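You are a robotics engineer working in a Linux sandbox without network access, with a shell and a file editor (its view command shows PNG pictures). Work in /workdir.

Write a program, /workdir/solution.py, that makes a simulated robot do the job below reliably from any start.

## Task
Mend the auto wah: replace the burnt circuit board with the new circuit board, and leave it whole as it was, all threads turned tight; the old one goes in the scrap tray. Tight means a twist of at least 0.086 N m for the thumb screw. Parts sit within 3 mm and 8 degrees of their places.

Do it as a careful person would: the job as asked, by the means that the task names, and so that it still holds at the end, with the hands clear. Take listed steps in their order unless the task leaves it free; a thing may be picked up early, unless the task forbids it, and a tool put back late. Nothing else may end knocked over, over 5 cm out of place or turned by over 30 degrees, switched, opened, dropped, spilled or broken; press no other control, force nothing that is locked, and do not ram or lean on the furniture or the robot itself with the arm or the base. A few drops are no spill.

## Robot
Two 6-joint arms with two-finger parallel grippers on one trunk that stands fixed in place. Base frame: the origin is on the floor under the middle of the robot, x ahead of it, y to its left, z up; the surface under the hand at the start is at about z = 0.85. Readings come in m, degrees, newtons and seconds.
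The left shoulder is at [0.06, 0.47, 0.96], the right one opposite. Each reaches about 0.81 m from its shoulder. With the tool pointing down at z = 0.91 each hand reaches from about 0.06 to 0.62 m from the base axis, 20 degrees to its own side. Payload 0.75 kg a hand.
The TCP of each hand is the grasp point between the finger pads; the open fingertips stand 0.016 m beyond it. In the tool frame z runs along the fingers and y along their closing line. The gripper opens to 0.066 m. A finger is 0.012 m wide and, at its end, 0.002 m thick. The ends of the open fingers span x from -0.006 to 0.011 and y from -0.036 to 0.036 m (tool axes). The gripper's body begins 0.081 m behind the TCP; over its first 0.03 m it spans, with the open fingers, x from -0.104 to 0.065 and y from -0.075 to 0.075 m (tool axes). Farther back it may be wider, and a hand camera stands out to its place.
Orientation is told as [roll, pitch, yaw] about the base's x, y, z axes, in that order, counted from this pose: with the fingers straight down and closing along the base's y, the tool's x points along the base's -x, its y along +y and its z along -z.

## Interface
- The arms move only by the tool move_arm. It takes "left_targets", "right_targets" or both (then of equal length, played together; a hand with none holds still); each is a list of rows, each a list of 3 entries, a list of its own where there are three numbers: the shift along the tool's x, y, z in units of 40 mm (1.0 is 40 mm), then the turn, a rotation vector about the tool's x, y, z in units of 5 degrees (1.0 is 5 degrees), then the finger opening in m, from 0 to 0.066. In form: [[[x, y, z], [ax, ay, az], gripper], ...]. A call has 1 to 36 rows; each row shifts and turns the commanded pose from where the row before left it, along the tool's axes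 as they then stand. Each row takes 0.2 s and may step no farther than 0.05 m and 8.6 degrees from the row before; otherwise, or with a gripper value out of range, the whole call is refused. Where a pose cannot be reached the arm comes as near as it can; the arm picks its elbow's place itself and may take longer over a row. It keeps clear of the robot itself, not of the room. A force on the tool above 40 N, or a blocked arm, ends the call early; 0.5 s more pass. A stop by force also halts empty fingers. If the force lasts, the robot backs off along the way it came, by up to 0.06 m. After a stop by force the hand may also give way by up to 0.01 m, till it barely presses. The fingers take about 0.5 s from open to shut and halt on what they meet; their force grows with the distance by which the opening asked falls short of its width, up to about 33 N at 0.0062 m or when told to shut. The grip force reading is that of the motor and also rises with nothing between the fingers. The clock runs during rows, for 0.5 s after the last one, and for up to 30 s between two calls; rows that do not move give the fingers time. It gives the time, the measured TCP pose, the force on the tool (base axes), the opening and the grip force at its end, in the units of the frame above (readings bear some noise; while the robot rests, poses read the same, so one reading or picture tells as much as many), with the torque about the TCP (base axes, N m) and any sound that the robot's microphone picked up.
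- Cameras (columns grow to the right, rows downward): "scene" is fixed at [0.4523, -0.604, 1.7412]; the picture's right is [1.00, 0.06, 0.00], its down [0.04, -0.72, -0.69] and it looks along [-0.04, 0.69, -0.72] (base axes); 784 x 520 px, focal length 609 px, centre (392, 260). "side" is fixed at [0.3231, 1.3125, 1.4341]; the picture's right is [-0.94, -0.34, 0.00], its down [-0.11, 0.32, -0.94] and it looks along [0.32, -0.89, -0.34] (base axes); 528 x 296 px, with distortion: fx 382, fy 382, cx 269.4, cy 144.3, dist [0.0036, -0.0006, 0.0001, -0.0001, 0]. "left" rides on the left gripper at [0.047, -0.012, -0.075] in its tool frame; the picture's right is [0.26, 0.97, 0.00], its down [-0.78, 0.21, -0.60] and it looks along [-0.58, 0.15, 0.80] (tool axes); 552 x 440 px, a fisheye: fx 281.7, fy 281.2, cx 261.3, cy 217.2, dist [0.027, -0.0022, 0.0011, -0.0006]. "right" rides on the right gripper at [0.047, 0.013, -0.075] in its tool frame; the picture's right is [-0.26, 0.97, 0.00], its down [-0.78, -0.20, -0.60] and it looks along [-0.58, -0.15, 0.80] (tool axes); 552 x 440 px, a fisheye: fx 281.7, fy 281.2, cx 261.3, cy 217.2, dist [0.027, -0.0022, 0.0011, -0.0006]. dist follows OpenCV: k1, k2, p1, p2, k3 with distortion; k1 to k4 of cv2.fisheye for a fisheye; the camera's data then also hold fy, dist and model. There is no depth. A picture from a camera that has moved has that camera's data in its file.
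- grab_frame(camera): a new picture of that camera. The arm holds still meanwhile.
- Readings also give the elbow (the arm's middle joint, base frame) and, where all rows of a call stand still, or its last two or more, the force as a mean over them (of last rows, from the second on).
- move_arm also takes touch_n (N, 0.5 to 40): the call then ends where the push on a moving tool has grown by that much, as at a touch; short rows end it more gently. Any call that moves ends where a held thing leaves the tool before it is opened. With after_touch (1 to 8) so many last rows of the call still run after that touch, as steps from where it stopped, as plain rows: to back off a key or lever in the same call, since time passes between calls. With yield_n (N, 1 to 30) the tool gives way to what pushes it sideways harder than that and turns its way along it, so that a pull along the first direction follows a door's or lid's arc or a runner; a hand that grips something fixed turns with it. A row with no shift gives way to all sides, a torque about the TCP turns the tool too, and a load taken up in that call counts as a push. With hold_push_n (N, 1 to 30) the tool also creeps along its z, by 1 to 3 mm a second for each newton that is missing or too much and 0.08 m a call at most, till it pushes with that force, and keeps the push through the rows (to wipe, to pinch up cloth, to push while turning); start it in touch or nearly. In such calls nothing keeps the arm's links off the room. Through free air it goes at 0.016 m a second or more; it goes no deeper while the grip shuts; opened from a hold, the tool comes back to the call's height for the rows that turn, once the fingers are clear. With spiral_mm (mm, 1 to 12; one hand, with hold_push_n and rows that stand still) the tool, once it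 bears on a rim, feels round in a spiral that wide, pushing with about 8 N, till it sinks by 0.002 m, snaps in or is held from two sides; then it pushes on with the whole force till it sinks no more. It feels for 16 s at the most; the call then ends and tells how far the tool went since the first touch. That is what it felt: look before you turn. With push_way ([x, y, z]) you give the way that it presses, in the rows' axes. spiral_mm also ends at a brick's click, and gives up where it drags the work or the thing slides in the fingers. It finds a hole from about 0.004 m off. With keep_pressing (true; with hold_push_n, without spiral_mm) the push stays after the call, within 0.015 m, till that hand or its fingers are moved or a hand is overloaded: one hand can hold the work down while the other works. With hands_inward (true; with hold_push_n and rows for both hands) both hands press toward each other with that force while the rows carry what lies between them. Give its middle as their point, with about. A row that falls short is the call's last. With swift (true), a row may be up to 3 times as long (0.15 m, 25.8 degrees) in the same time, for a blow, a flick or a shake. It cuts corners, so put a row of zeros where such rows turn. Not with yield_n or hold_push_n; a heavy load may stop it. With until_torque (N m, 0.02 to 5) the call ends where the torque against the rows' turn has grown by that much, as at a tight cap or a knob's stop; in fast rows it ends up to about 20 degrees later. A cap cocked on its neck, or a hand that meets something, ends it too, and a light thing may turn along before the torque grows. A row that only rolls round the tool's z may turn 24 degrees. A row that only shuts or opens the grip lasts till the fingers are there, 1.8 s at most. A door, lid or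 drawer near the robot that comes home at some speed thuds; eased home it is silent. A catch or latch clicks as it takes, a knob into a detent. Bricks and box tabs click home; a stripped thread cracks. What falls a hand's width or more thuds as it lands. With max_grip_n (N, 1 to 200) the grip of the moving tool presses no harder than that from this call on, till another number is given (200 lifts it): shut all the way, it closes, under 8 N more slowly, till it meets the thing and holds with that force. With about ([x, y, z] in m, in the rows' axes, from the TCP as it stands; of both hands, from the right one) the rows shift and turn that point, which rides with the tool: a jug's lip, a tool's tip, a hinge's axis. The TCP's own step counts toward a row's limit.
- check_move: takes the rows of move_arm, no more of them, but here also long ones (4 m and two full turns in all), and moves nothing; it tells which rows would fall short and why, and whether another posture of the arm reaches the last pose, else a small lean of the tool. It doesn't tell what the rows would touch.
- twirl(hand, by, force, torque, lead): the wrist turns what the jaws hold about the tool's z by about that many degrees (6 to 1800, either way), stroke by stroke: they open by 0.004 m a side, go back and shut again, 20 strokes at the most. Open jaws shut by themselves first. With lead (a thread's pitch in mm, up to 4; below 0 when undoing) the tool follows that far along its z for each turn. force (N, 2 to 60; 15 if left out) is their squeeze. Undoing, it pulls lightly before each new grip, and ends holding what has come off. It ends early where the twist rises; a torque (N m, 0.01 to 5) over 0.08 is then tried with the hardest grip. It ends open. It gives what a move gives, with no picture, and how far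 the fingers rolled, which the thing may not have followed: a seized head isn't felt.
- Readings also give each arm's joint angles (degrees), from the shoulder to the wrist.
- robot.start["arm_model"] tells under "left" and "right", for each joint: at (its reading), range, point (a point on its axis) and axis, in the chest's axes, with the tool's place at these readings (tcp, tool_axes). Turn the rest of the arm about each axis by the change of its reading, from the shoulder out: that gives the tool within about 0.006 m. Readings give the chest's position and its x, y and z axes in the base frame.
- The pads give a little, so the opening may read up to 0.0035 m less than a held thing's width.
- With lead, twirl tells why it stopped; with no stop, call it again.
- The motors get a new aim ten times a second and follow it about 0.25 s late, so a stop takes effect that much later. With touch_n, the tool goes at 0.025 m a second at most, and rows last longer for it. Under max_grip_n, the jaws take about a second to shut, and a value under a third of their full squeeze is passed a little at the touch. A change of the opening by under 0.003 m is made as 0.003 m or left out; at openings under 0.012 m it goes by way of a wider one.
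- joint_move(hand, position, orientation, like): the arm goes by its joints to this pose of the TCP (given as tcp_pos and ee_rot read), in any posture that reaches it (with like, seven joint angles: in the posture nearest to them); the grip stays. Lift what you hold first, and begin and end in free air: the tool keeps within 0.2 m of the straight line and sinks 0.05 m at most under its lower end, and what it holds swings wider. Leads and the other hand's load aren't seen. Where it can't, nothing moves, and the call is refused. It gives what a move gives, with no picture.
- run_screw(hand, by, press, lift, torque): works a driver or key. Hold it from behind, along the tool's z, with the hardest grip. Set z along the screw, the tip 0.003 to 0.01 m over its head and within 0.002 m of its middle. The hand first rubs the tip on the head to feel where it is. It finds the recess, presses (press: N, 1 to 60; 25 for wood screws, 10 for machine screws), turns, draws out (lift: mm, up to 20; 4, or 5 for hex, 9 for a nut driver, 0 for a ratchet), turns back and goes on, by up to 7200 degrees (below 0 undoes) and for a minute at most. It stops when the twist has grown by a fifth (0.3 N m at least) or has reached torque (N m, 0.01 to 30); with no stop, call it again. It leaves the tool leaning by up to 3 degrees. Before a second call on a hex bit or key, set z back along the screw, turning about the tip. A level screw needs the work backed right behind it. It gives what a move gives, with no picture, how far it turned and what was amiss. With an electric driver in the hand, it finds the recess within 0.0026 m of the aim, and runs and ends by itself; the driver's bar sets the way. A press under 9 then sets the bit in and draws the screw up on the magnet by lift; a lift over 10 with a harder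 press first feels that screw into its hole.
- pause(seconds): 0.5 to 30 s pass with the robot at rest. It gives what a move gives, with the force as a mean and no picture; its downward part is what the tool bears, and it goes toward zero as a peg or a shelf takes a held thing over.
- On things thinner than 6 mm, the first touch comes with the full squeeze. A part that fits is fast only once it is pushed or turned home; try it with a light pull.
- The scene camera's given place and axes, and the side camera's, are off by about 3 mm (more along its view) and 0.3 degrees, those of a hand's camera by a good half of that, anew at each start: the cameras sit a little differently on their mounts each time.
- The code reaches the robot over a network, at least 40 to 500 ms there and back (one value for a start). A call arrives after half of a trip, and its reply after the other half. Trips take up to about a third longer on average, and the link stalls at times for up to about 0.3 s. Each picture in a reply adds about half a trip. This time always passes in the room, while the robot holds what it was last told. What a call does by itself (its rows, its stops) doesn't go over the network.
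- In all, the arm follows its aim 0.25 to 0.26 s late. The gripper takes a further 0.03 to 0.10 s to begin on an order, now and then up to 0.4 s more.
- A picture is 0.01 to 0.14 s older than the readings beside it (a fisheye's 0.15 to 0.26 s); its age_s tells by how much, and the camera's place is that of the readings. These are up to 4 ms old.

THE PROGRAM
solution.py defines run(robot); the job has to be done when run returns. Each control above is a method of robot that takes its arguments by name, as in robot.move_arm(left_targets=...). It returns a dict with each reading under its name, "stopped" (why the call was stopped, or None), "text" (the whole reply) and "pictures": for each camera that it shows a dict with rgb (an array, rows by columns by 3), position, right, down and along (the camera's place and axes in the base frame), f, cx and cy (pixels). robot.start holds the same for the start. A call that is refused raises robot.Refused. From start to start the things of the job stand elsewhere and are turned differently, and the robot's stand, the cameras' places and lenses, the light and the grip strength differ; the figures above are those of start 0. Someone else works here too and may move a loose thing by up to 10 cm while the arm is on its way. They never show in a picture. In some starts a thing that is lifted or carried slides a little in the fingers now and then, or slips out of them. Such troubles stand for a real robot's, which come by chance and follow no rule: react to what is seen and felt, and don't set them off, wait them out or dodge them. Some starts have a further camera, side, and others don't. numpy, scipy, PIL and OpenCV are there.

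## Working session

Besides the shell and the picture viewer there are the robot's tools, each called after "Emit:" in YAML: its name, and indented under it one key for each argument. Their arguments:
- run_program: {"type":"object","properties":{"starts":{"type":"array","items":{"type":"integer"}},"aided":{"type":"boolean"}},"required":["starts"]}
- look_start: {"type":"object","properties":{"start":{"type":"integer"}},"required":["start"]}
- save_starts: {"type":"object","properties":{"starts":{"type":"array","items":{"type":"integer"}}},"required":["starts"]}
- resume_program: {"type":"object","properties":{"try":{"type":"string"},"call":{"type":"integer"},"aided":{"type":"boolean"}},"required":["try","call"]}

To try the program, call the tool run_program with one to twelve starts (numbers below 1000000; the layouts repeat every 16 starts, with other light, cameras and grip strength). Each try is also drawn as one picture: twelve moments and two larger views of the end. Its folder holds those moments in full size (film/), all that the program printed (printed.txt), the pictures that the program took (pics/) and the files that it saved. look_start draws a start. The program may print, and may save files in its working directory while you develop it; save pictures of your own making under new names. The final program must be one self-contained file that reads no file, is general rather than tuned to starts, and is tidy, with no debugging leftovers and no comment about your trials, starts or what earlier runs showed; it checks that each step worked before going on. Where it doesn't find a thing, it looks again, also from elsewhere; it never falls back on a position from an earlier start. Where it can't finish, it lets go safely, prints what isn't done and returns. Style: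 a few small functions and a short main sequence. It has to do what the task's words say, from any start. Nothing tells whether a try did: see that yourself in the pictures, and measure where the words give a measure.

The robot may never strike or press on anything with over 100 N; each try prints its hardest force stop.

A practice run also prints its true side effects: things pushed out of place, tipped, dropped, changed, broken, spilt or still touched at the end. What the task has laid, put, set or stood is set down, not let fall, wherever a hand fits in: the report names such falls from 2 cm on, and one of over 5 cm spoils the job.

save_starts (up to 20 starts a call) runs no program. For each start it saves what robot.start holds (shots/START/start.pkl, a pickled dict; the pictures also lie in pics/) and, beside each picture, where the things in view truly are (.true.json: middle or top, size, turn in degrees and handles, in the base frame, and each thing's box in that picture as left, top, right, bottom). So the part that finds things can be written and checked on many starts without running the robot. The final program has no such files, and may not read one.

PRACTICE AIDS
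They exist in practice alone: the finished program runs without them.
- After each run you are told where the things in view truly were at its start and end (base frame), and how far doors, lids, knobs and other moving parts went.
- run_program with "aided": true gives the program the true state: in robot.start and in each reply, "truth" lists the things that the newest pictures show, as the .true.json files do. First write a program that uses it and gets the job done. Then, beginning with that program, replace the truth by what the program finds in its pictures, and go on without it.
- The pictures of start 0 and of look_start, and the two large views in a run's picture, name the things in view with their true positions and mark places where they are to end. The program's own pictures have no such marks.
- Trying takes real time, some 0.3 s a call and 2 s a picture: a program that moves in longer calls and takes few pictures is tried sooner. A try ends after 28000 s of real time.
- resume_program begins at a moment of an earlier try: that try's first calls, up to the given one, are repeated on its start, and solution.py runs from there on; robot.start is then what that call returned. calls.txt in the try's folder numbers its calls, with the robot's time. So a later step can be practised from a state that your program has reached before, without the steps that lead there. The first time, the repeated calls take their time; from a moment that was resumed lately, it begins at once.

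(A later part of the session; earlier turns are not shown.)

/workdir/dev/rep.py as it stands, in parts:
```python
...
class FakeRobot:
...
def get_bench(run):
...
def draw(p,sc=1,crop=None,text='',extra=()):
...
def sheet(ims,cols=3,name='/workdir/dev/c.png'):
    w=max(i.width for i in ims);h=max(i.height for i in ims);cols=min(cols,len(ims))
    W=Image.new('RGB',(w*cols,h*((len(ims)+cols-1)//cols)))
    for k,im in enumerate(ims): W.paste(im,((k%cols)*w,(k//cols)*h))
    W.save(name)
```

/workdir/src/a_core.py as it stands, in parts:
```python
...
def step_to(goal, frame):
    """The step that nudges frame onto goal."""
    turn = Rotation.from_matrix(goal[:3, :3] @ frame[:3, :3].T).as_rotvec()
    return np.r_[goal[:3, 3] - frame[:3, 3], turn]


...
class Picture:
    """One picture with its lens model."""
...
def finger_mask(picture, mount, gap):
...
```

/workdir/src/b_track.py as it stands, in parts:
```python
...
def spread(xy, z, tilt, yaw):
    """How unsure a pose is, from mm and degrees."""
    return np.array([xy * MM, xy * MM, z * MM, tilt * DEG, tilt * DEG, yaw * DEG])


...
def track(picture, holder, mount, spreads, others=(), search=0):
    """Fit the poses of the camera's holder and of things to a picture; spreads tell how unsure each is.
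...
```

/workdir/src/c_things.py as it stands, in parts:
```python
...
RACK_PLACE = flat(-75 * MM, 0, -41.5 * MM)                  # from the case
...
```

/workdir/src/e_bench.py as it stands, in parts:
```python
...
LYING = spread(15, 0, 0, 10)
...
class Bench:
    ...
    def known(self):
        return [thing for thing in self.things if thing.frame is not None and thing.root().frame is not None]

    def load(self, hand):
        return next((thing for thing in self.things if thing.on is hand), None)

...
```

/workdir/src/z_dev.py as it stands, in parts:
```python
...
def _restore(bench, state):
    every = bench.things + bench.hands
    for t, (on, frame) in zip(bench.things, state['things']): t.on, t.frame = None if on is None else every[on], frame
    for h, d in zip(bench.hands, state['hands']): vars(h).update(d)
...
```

```bash
cd /workdir && cat dev/lib.py dev/rep.py dev/t_plan.py; grep -n -B8 "TROUBLE the burnt board can't" runs/019_start0/log.txt runs/019_start3/log.txt | cut -c1-200;  grep -n -B12 "TROUBLE the way down" runs/019_start5/log.txt | cut -c1-200
```

```text
import glob,pickle,json,sys,time
exec(''.join(open(f).read() for f in sorted(glob.glob('/workdir/src/[a-z]_*.py'))))

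exec(open('/workdir/dev/lib.py').read())
DBG['quiet']=True
from PIL import Image, ImageDraw
class FakeRobot:
    def __init__(s,run): s.start=pickle.load(open(f'/workdir/runs/{run}/start.pkl','rb'))
_B={}
def get_bench(run):
    if run not in _B: _B[run]=FakeRobot(run)
    r=_B[run]
    if not hasattr(r,'hands'): r.hands=Bench(r).hands
    global Hand
    H=Hand; it=iter(r.hands); Hand=lambda *a: next(it)
    try: b=Bench(r)
    finally: Hand=H
    return b
def load(run,i):
    b=get_bench(run); s=pickle.load(open(f'/workdir/runs/{run}/shot{i:03d}.pkl','rb'))
    _restore(b,s['state']); h=b.hands[s['cam']=='right']
    p=Picture({**s['pic'],'rgb':cv2.imdecode(s['pic']['rgb'],1)}); p.hidden=finger_mask(p,h.mount,h.gap)
    return b,h,p,{b.things[k]:v for k,v in s['spreads']},s
def nshots(run): return len(glob.glob(f'/workdir/runs/{run}/shot*.pkl'))
def draw(p,sc=1,crop=None,text='',extra=()):
    im=Image.fromarray(p.data['rgb'])
    if crop: im=im.crop(crop)
    im=im.resize((int(im.width*sc),int(im.height*sc)),Image.BICUBIC);D=ImageDraw.Draw(im)
    o0=np.array(crop[:2] if crop else (0,0))
    for uv,ok,c in getattr(p,'fit',[]):
        for q,o,k in zip((uv+.5-o0)*sc,ok,c): D.ellipse([q[0]-1,q[1]-1,q[0]+1,q[1]+1],fill=(0,255,0) if o and k else (255,0,0) if o else (255,0,255))
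    for q in extra:
        q=(q+.5-o0)*sc; D.ellipse([q[0]-1,q[1]-1,q[0]+1,q[1]+1],fill=(0,255,255))
    D.text((3,3),text,fill=(255,0,255)); return im
def sheet(ims,cols=3,name='/workdir/dev/c.png'):
    w=max(i.width for i in ims);h=max(i.height for i in ims);cols=min(cols,len(ims))
    W=Image.new('RGB',(w*cols,h*((len(ims)+cols-1)//cols)))
    for k,im in enumerate(ims): W.paste(im,((k%cols)*w,(k//cols)*h))
    W.save(name)
exec(open('/workdir/dev/lib.py').read())
def debug_print(*a):
    if a[0].startswith('   PLAN') and len(sys.argv)>1: print(*a)
def move(b,t,seat=None):
    h,g,onto,f=b.plan(t,seat);t.on,t.frame=onto and onto.on,f; N.append(h.side[0]+t.name.split()[0]+('>' if onto else ''))
    return True
class R: Refused=KeyError
for i in range(16):
    r=R();r.start=pickle.load(open(f'/workdir/shots/{i}/start.pkl','rb')); N=[]
    T=json.load(open(f'/workdir/shots/{i}/pics/000_scene.true.json'))['things']; T={t['name']:t for t in T}
    r.grab_frame=lambda camera:r.start
    b=Bench(r);S=steps(b);t0=time.time()
    for h in b.hands: h.fly=h.park=lambda *a:None
    b.look=lambda *a,**k:True
    survey(b)
    out=[(round(float(th.match),2),((th.frame[:2,3]-T[n]['centre'][:2])/MM).round().tolist(),round((yaw_of(th.frame)/DEG-T[n]['yaw']-90+per/2)%per-per/2)) for th,n,per in((b.case,'back plate',360),(b.new,'new circuit board',360),(b.tray,'scrap tray',180))]
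    for s in S[3:10]:
        if not attempt(b,*s[1:]): print('FAIL',s[0])
    print(i,out,' '.join(N),'%.1fs'%(time.time()-t0))
runs/019_start0/log.txt-130-   load board 0.79 [-26.7, -6.6, -10.9] [-24.1, 7.0, -76.4] [0.79, 0.8, 0.37, 0.8, 0.31, 0.8, 0.38, 0.22]
runs/019_start0/log.txt-131-   LOOK 44 #225 right [-0.2  0.3  0.9 -0.3 -1.7  0.4] tray 0.00 [460.5, -115.9, 850.0] [0.0, 0.0, 0.5]
runs/019_start0/log.txt-132-   miss [ 2.5  0.2 -1.4 -0.3 -0.5 -0.1] bias [ 2.6  0.9  3.5 -0.1 -0.  -0.1] 
runs/019_start0/log.txt-133-   miss [-0.1 -0.1 -1.9 -0.3  0.1 -0. ] bias [ 2.6  0.9  2.7 -0.1  0.  -0.1] 
runs/019_start0/log.txt-134-   load board 0.77 [-26.7, -6.6, -10.9] [-24.2, 7.0, -76.4] [0.77, 0.77, 0.38, 0.77, 0.27, 0.3, 0.29, 0.2]
runs/019_start0/log.txt-135-   LOOK 45 #229 right [-0.2  0.3  0.9 -0.3 -1.7  0.4] tray 0.00 [460.5, -115.9, 850.0] [0.0, 0.0, 0.5]
runs/019_start0/log.txt-136-   load board 0.78 [-26.7, -6.6, -10.8] [-24.2, 7.1, -76.5] [0.78, 0.78, 0.39, 0.79, 0.29, 0.77, 0.32, 0.22]
runs/019_start0/log.txt-137-   LOOK 46 #231 right [-0.2  0.3  0.9 -0.3 -1.7  0.4] tray 0.00 [460.5, -115.9, 850.0] [0.0, 0.0, 0.5]
runs/019_start0/log.txt:138:!!! TROUBLE the burnt board can't be lined up with the scrap tray #231 t=366
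--
runs/019_start3/log.txt-130-   SHOT 42 #221 right
runs/019_start3/log.txt-131-   load board 0.81 [-27.8, -6.5, -12.2] [-24.0, 6.8, -76.3] [0.81]
runs/019_start3/log.txt-132-   miss [-2.3 -0.4  3.  -0.1 -0.2  0.1] bias [ 2.8  1.6  0.4 -0.3 -0.1 -0.4] touch
runs/019_start3/log.txt-133-   lowered to [ 2.3  0.4 -3.   0.1  0.2 -0.1]
runs/019_start3/log.txt-134-   load board 0.84 [-27.8, -6.5, -12.0] [-24.0, 6.5, -76.3] [0.84]
runs/019_start3/log.txt-135-   LOOK 43 #224 right [ 0.3  0.6 -0.7 -0.4 -4.2  0.5] tray 0.00 [436.1, -113.7, 850.0] [0.0, 0.0, 13.7]
runs/019_start3/log.txt-136-   load board 0.85 [-27.8, -6.5, -12.0] [-24.0, 6.5, -76.3] [0.85]
runs/019_start3/log.txt-137-   LOOK 44 #226 right [ 0.3  0.6 -0.7 -0.4 -4.2  0.5] tray 0.00 [436.1, -113.7, 850.0] [0.0, 0.0, 13.7]
runs/019_start3/log.txt:138:!!! TROUBLE the burnt board can't be lined up with the scrap tray #226 t=361
123-   miss [ 1.  -0.5 -1.1  0.2  0.4 -0.1] bias [ 1.6  1.3  3.   0.1 -0.1 -0.3] 
124-   miss [-0.7  0.2 -0.6  0.3  0.8  0.3] bias [ 1.4  1.4  2.9  0.1  0.  -0.3] 
125-#216 gripped right t=371.9 tool [0.412  0.0431 0.9064] [1.3, -17.9, 73.0] F [10.7, 12.2, 5.0] T [-0.33, 0.06, 0.0] gap 0.0184 32.8 
126-   miss [-0.4  0.7  2.7  0.2 -0.3  0.2] bias [ 1.2  1.6  4.1  0.2 -0.1 -0.2] 
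127-   miss [ 0.8 -0.3  5.   0.1 -0.1 -0.3] bias [ 1.5  1.5  7.5  0.2 -0.1 -0.3] 
128-   miss [-0.6 -0.7 -4.4 -0.1  0.1  0. ] bias [ 1.3  1.3  4.8  0.2 -0.1 -0.3] 
129-   SHOT 40 #222 right
130-   load board 0.73 [-27.0, -6.6, -14.3] [-19.1, 6.5, -75.7] [0.73, 0.73, 0.73, 0.73, 0.31, 0.35, 0.19, 0.12]
131-   miss [  1.   -1.8 -12.8  -0.9   0.7  -0.4] bias [ 1.3  1.3  4.8  0.2 -0.1 -0.3] touch
132-   lowered to [-1.   1.8 12.8  0.9 -0.7  0.4]
133-   lowered to [-2.4  2.2  8.8  0.7 -0.4  0.5]
134-   lowered to [-1.7  2.2  7.2  0.6 -0.3  0.4]
135:!!! TROUBLE the way down is blocked #225 t=403
```

```bash
cd /workdir && cat > dev/t1.py <<'E'
exec(open('/workdir/dev/lib.py').read())
ims=[]
for run,i in (('019_start3',42),('019_start3',43),('019_start0',43),('019_start5',40),('019_start13',42),('019_start9',40)):
    r=FakeRobot(run)
    b=get_bench(run)
    s=pickle.load(open(f'/workdir/runs/{run}/shot{i:03d}.pkl','rb'))
    st=s['state']; st=dict(things=[(None if on is None else on+(on>=8),f) for on,f in st['things']]+[(0,RACK_PLACE)],hands=st['hands'])
    _restore(b,st); h=b.hands[s['cam']=='right']
    p=Picture({**s['pic'],'rgb':cv2.imdecode(s['pic']['rgb'],1)}); p.hidden=finger_mask(p,h.mount,h.gap)
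    poses=track(p,h,h.mount,{h:spread(3,2,.5,2),b.tray:LYING},b.known(),40)
    print(run,i,s['tag'],b.tray.match,step_to(poses[b.tray],b.tray.frame)/U)
    ims.append(draw(p,0.8,text=f'{run} {i}'))
sheet(ims)
E
python3 dev/t1.py
```

```text
Traceback (most recent call last):
  File "/workdir/dev/t1.py", line 4, in <module>
    r=FakeRobot(run)
      ^^^^^^^^^
NameError: name 'FakeRobot' is not defined
```

View /workdir/dev/c.png

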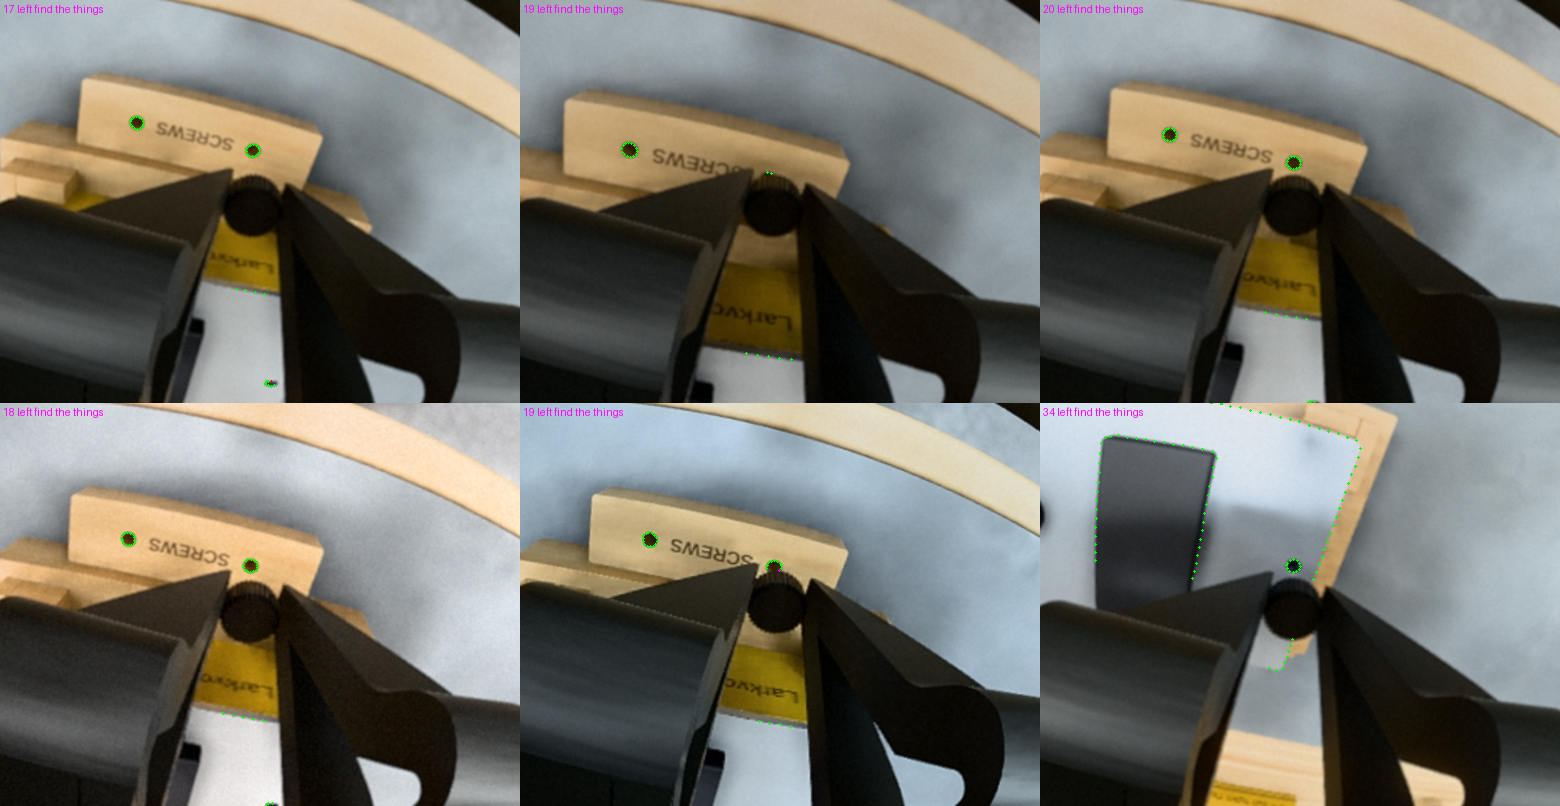

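```bash
cd /workdir && sed -i '1s/lib.py/rep.py/' dev/t1.py && python3 dev/t1.py
```

```text
019_start3 42 take out the burnt board 0.9444444444444444 [-2.0378 -1.4772  0.      0.      0.      0.1516]
019_start3 43 take out the burnt board 0.0 [0. 0. 0. 0. 0. 0.]
019_start0 43 take out the burnt board 0.0 [0. 0. 0. 0. 0. 0.]
019_start5 40 take out the burnt board 0.9444444444444444 [ 0.2772 -0.7058  0.      0.      0.      0.0312]
019_start13 42 take out the burnt board 0.0 [0. 0. 0. 0. 0. 0.]
019_start9 40 take out the burnt board 0.9107142857142857 [ 1.6199 -0.3061  0.      0.      0.      0.9281]
```

View /workdir/dev/c.png

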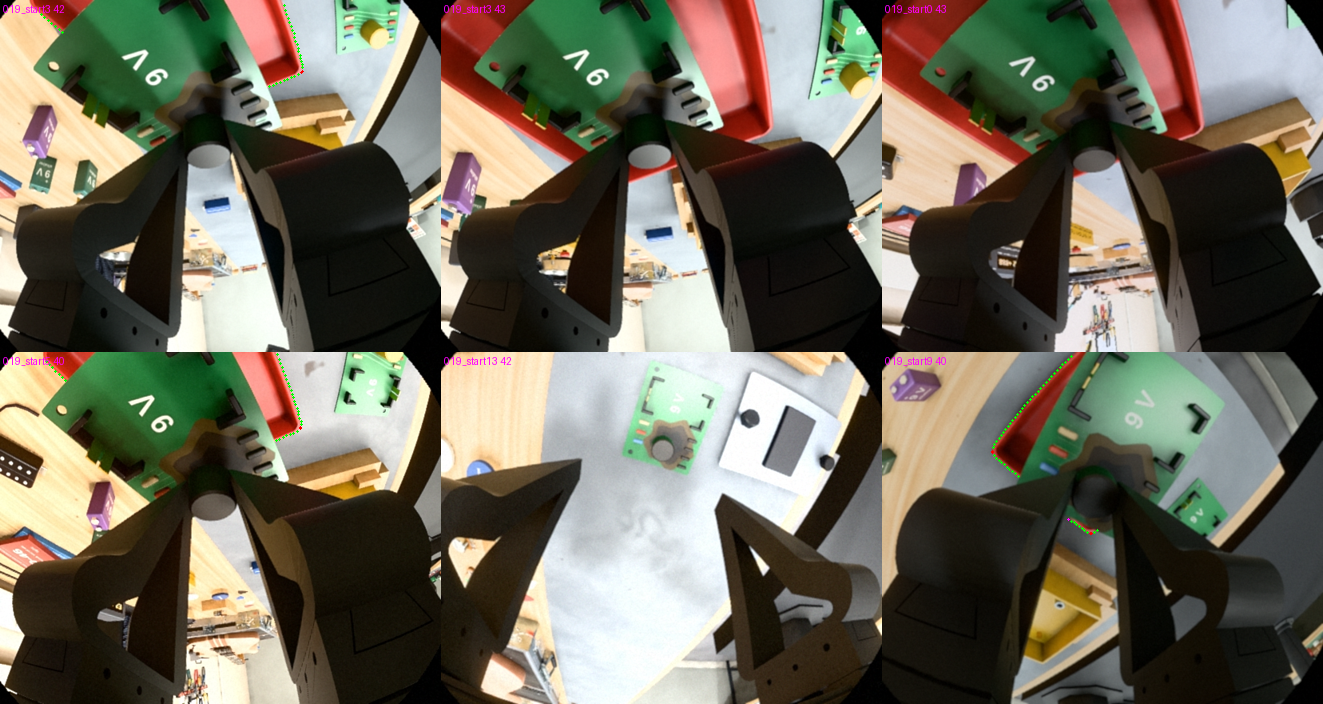

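```bash
cd /workdir && grep -E "PLAN|STEP|TROUBLE|load board|TRUE burnt" runs/019_start13/log.txt | cut -c1-170 | sed -n 3,60p; python3 dev/t_plan.py
```

```text
=== STEP take off the back plate #134 t=240
   PLAN back plate right yaw 0 lean 20 to None [0.3468 0.1197 0.853 ] 90 cost 4.47
=== STEP take out the battery #162 t=281
   PLAN battery right yaw 0 lean 4 to None [ 0.3768 -0.2853  0.85  ] 0 cost 0.68
=== STEP take out the burnt board #190 t=320
   PLAN burnt board right yaw 75 lean 8 to scrap tray [0.    0.    0.004] 0 cost 0.63
   load board 0.88 [-27.8, -6.2, -16.0] [-7.6, 2.6, -75.6] [0.88]
!!! TROUBLE the way down is blocked #224 t=382
   TRUE burnt circuit board [0.498, -0.21, 0.9] -78.0 1 [0.89, 0.91]
   load board 0.88 [-27.8, -6.3, -16.2] [-7.4, 2.2, -75.7] [0.88]
   TRUE burnt circuit board [0.456, 0.138, 0.859] -93.0 0 [0.85, 0.868]
   PLAN burnt board left yaw 90 lean 0 to None [0.4668 0.1347 0.85  ] 0 cost 11.34
   load board 0.88 [-27.4, -0.1, -21.6] [0.3, 0.2, -89.4] [0.88]
   TRUE burnt circuit board [0.468, 0.131, 0.859] -89.0 0 [0.85, 0.868]
=== STEP fit the new board #272 t=448
   PLAN new board right yaw 75 lean 8 to case [ 0.     0.    -0.024] 0 cost 0.58
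   PLAN new board right yaw 75 lean 8 to case [ 0.     0.    -0.024] 0 cost 0.57
   load board 0.85 [-27.6, -6.2, -17.6] [-7.6, 2.0, -75.6] [0.85]
   load board 0.86 [-27.6, -6.2, -17.6] [-7.6, 2.0, -75.6] [0.86]
   load board 0.84 [-27.6, -6.2, -17.6] [-7.5, 1.9, -75.7] [0.84]
   load board 0.88 [-27.7, -5.9, -17.2] [-7.5, 2.5, -76.4] [0.88]
=== STEP put the burnt board in the scrap tray #342 t=558
   PLAN burnt board left yaw 90 lean 0 to None [0.4668 0.1347 0.85  ] 0 cost 11.34
   load board 0.89 [-27.9, 0.2, -21.9] [0.3, 0.2, -89.8] [0.89]
   TRUE burnt circuit board [0.473, 0.13, 0.859] -89.0 0 [0.85, 0.868]
   PLAN burnt board left yaw 90 lean 0 to None [0.4668 0.1347 0.85  ] 0 cost 11.34
   load board 0.89 [-27.6, 2.0, -23.2] [2.8, 0.1, -94.1] [0.89]
   TRUE burnt circuit board [0.471, 0.13, 0.859] -89.0 0 [0.85, 0.868]
   PLAN burnt board left yaw 90 lean 0 to None [0.4668 0.1347 0.85  ] 0 cost 11.34
!!! TROUBLE the left hand was stopped: stopped in row 3 (left hand): the held thing left the tool; the commanded pose is now the measured one #419 t=658
   TRUE burnt circuit board [0.47, 0.134, 0.859] -91.0 0 [0.85, 0.868]
0 [(0.0, [0.0, -1.0], 0), (0.96, [-2.0, 1.0], 0), (0.89, [-3.0, 8.0], 0)] lback lbattery rburnt> rnew lnew> lbattery> lback> 2.2s
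1 [(0.0, [3.0, 3.0], 0), (0.79, [3.0, 4.0], -1), (0.9, [3.0, -6.0], -1)] lback lbattery lburnt lnew> lburnt rburnt> lbattery> lback> 2.2s
2 [(0.0, [-2.0, -11.0], 0), (0.87, [-2.0, -5.0], 0), (0.85, [-3.0, 7.0], 0)] lback lbattery lburnt rnew lnew> lburnt rburnt> lbattery> lback> 2.3s
3 [(0.0, [8.0, -3.0], 0), (0.61, [5.0, 0.0], 0), (0.94, [10.0, 13.0], 0)] lback lbattery rburnt> lnew> lbattery> lback> 2.1s
4 [(0.0, [4.0, -4.0], 0), (0.91, [5.0, -2.0], 0), (0.92, [1.0, 5.0], 1)] lback lbattery lburnt lnew> lburnt rburnt> lbattery> lback> 2.3s
5 [(0.0, [4.0, 1.0], 0), (0.95, [5.0, 4.0], 0), (0.88, [3.0, 7.0], 0)] lback lbattery rburnt> rnew> lbattery> lback> 2.1s
6 [(0.0, [-2.0, -2.0], 0), (0.88, [-1.0, 2.0], 0), (0.9, [-5.0, 8.0], 1)] lback rbattery rburnt> rnew> rbattery> lback> 2.1s
7 [(0.0, [-2.0, 7.0], 0), (0.84, [-2.0, 5.0], 0), (0.85, [-1.0, 2.0], 0)] lback lbattery lburnt rnew> rburnt> lbattery> lback> 2.1s
8 [(0.0, [6.0, -8.0], 0), (0.91, [3.0, -4.0], 0), (0.92, [3.0, 8.0], 0)] lback lbattery lburnt> lnew> lbattery> lback> 2.0s
9 [(0.0, [-3.0, -7.0], 0), (0.78, [-3.0, -3.0], 0), (0.94, [-2.0, 6.0], 0)] lback lbattery lburnt> lnew> lbattery> lback> 2.0s
10 [(0.0, [6.0, -0.0], 0), (0.9, [7.0, 4.0], 0), (0.92, [6.0, 13.0], 0)] lback lbattery rburnt> rnew> lbattery> lback> 2.0s
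11 [(0.0, [3.0, -11.0], 0), (0.9, [3.0, -7.0], 0), (0.9, [1.0, 6.0], 1)] lback lbattery lburnt> rnew lnew> lbattery> lback> 2.1s
12 [(0.0, [6.0, -10.0], 0), (0.86, [4.0, -5.0], 0), (0.93, [-0.0, 1.0], 1)] lback lbattery lburnt> lnew> lbattery> lback> 2.0s
13 [(0.0, [1.0, -12.0], 0), (0.96, [-1.0, -9.0], 0), (0.92, [0.0, -6.0], 0)] rback rbattery rburnt> rnew> rbattery> rback> 2.1s
14 [(0.0, [3.0, -1.0], 0), (0.87, [1.0, 2.0], 0), (0.92, [-1.0, 6.0], 0)] lback lbattery lburnt lnew> rburnt> lbattery> lback> 2.0s
15 [(0.0, [-2.0, -1.0], 0), (0.88, [-4.0, 2.0], 0), (0.92, [-10.0, 5.0], 0)] lback lbattery rburnt> lnew> lbattery> lback> 2.0s
```

```bash
cd /workdir && python3 - <<'E'
import re,glob,numpy as np
for r in sorted(glob.glob('runs/019*')+glob.glob('runs/022*')):
    t=open(r+'/log.txt').read()
    m=np.array([float(x) for x in re.findall(r'LOOK.*screw (\d\.\d\d)',t)])
    l=np.array([float(x) for x in re.findall(r'load screw (\d\.\d\d)',t)])
    print(r,len(m),np.percentile(m,[0,5,25,50,100]).round(2), np.percentile(l,[0,5,25,50,100]).round(2) if len(l) else '')
E
grep "LOOK.*screw 0.[0-5]" runs/019_start11/log.txt | cut -c1-190 | head -8
```

```text
runs/019_start0 22 [0.56 0.59 0.69 0.72 1.  ] 
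runs/019_start10 39 [0.   0.   0.04 0.5  1.  ] 
runs/019_start11 70 [0.   0.04 0.53 0.59 0.97] 
runs/019_start13 21 [0.62 0.62 0.69 0.78 1.  ] 
runs/019_start15 22 [0.62 0.62 0.66 0.78 1.  ] 
runs/019_start2 21 [0.56 0.66 0.72 0.72 1.  ] 
runs/019_start3 21 [0.72 0.72 0.75 0.81 1.  ] 
runs/019_start5 38 [0.   0.   0.03 0.48 1.  ] 
runs/019_start6 52 [0.   0.03 0.06 0.16 1.  ] 
runs/019_start9 40 [0.62 0.62 0.71 0.8  1.  ] 
runs/022_start13 13 [0.59 0.67 0.78 0.81 1.  ] [0.71 0.86 1.   1.   1.  ]
runs/022_start3 13 [0.62 0.68 0.78 0.84 1.  ] [0.85 0.92 0.92 1.   1.  ]
runs/022_start5 4 [0.   0.   0.   0.48 1.  ] 
runs/022_start9 14 [0.59 0.59 0.75 0.76 1.  ] [0.85 0.92 1.   1.   1.  ]
   LOOK 4 #19 left [-0.8 -0.7 -1.1  1.4  0.3 -2.2] plate 0.91 [0.0, 0.0, 0.0] [0.0, 0.0, 0.0] | screw 0.50 [0.0, 51.0, 2.3] [0.0, 0.0, 0.0]
   LOOK 5 #22 left [-1.4 -0.9 -1.7  1.5  0.2 -2.1] plate 0.73 [0.0, 0.0, 0.0] [0.0, 0.0, 0.0] | screw 0.50 [0.0, 51.0, 2.3] [0.0, 0.0, 0.0]
   LOOK 7 #32 left [-1.4 -1.2 -1.2  1.6  0.2 -2.4] plate 0.76 [0.0, 0.0, 0.0] [0.0, 0.0, 0.0] | screw 0.59 [0.0, 51.0, 3.2] [0.0, 0.0, 0.0]
   LOOK 8 #37 left [-1.5 -1.  -1.1  1.6  0.1 -2.2] plate 0.73 [0.0, 0.0, 0.0] [0.0, 0.0, 0.0] | screw 0.56 [0.0, 51.0, 3.2] [0.0, 0.0, 0.0]
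   LOOK 9 #42 left [-1.9 -1.5 -1.   1.6  0.2 -2.2] plate 0.77 [0.0, 0.0, 0.0] [0.0, 0.0, 0.0] | screw 0.53 [0.0, 51.0, 3.2] [0.0, 0.0, 0.0]
   LOOK 10 #47 left [-1.8 -1.5 -1.1  1.5  0.2 -2.2] plate 0.89 [0.0, 0.0, 0.0] [0.0, 0.0, 0.0] | screw 0.59 [0.0, 51.0, 3.2] [0.0, 0.0, 0.0]
   LOOK 11 #52 left [-1.6 -1.5 -1.2  1.6  0.2 -2.2] plate 0.85 [0.0, 0.0, 0.0] [0.0, 0.0, 0.0] | screw 0.56 [0.0, 51.0, 3.2] [0.0, 0.0, 0.0]
   LOOK 12 #57 left [-2.  -1.5 -1.1  1.6  0.2 -2.1] plate 0.91 [0.0, 0.0, 0.0] [0.0, 0.0, 0.0] | screw 0.59 [0.0, 51.0, 3.2] [0.0, 0.0, 0.0]
```

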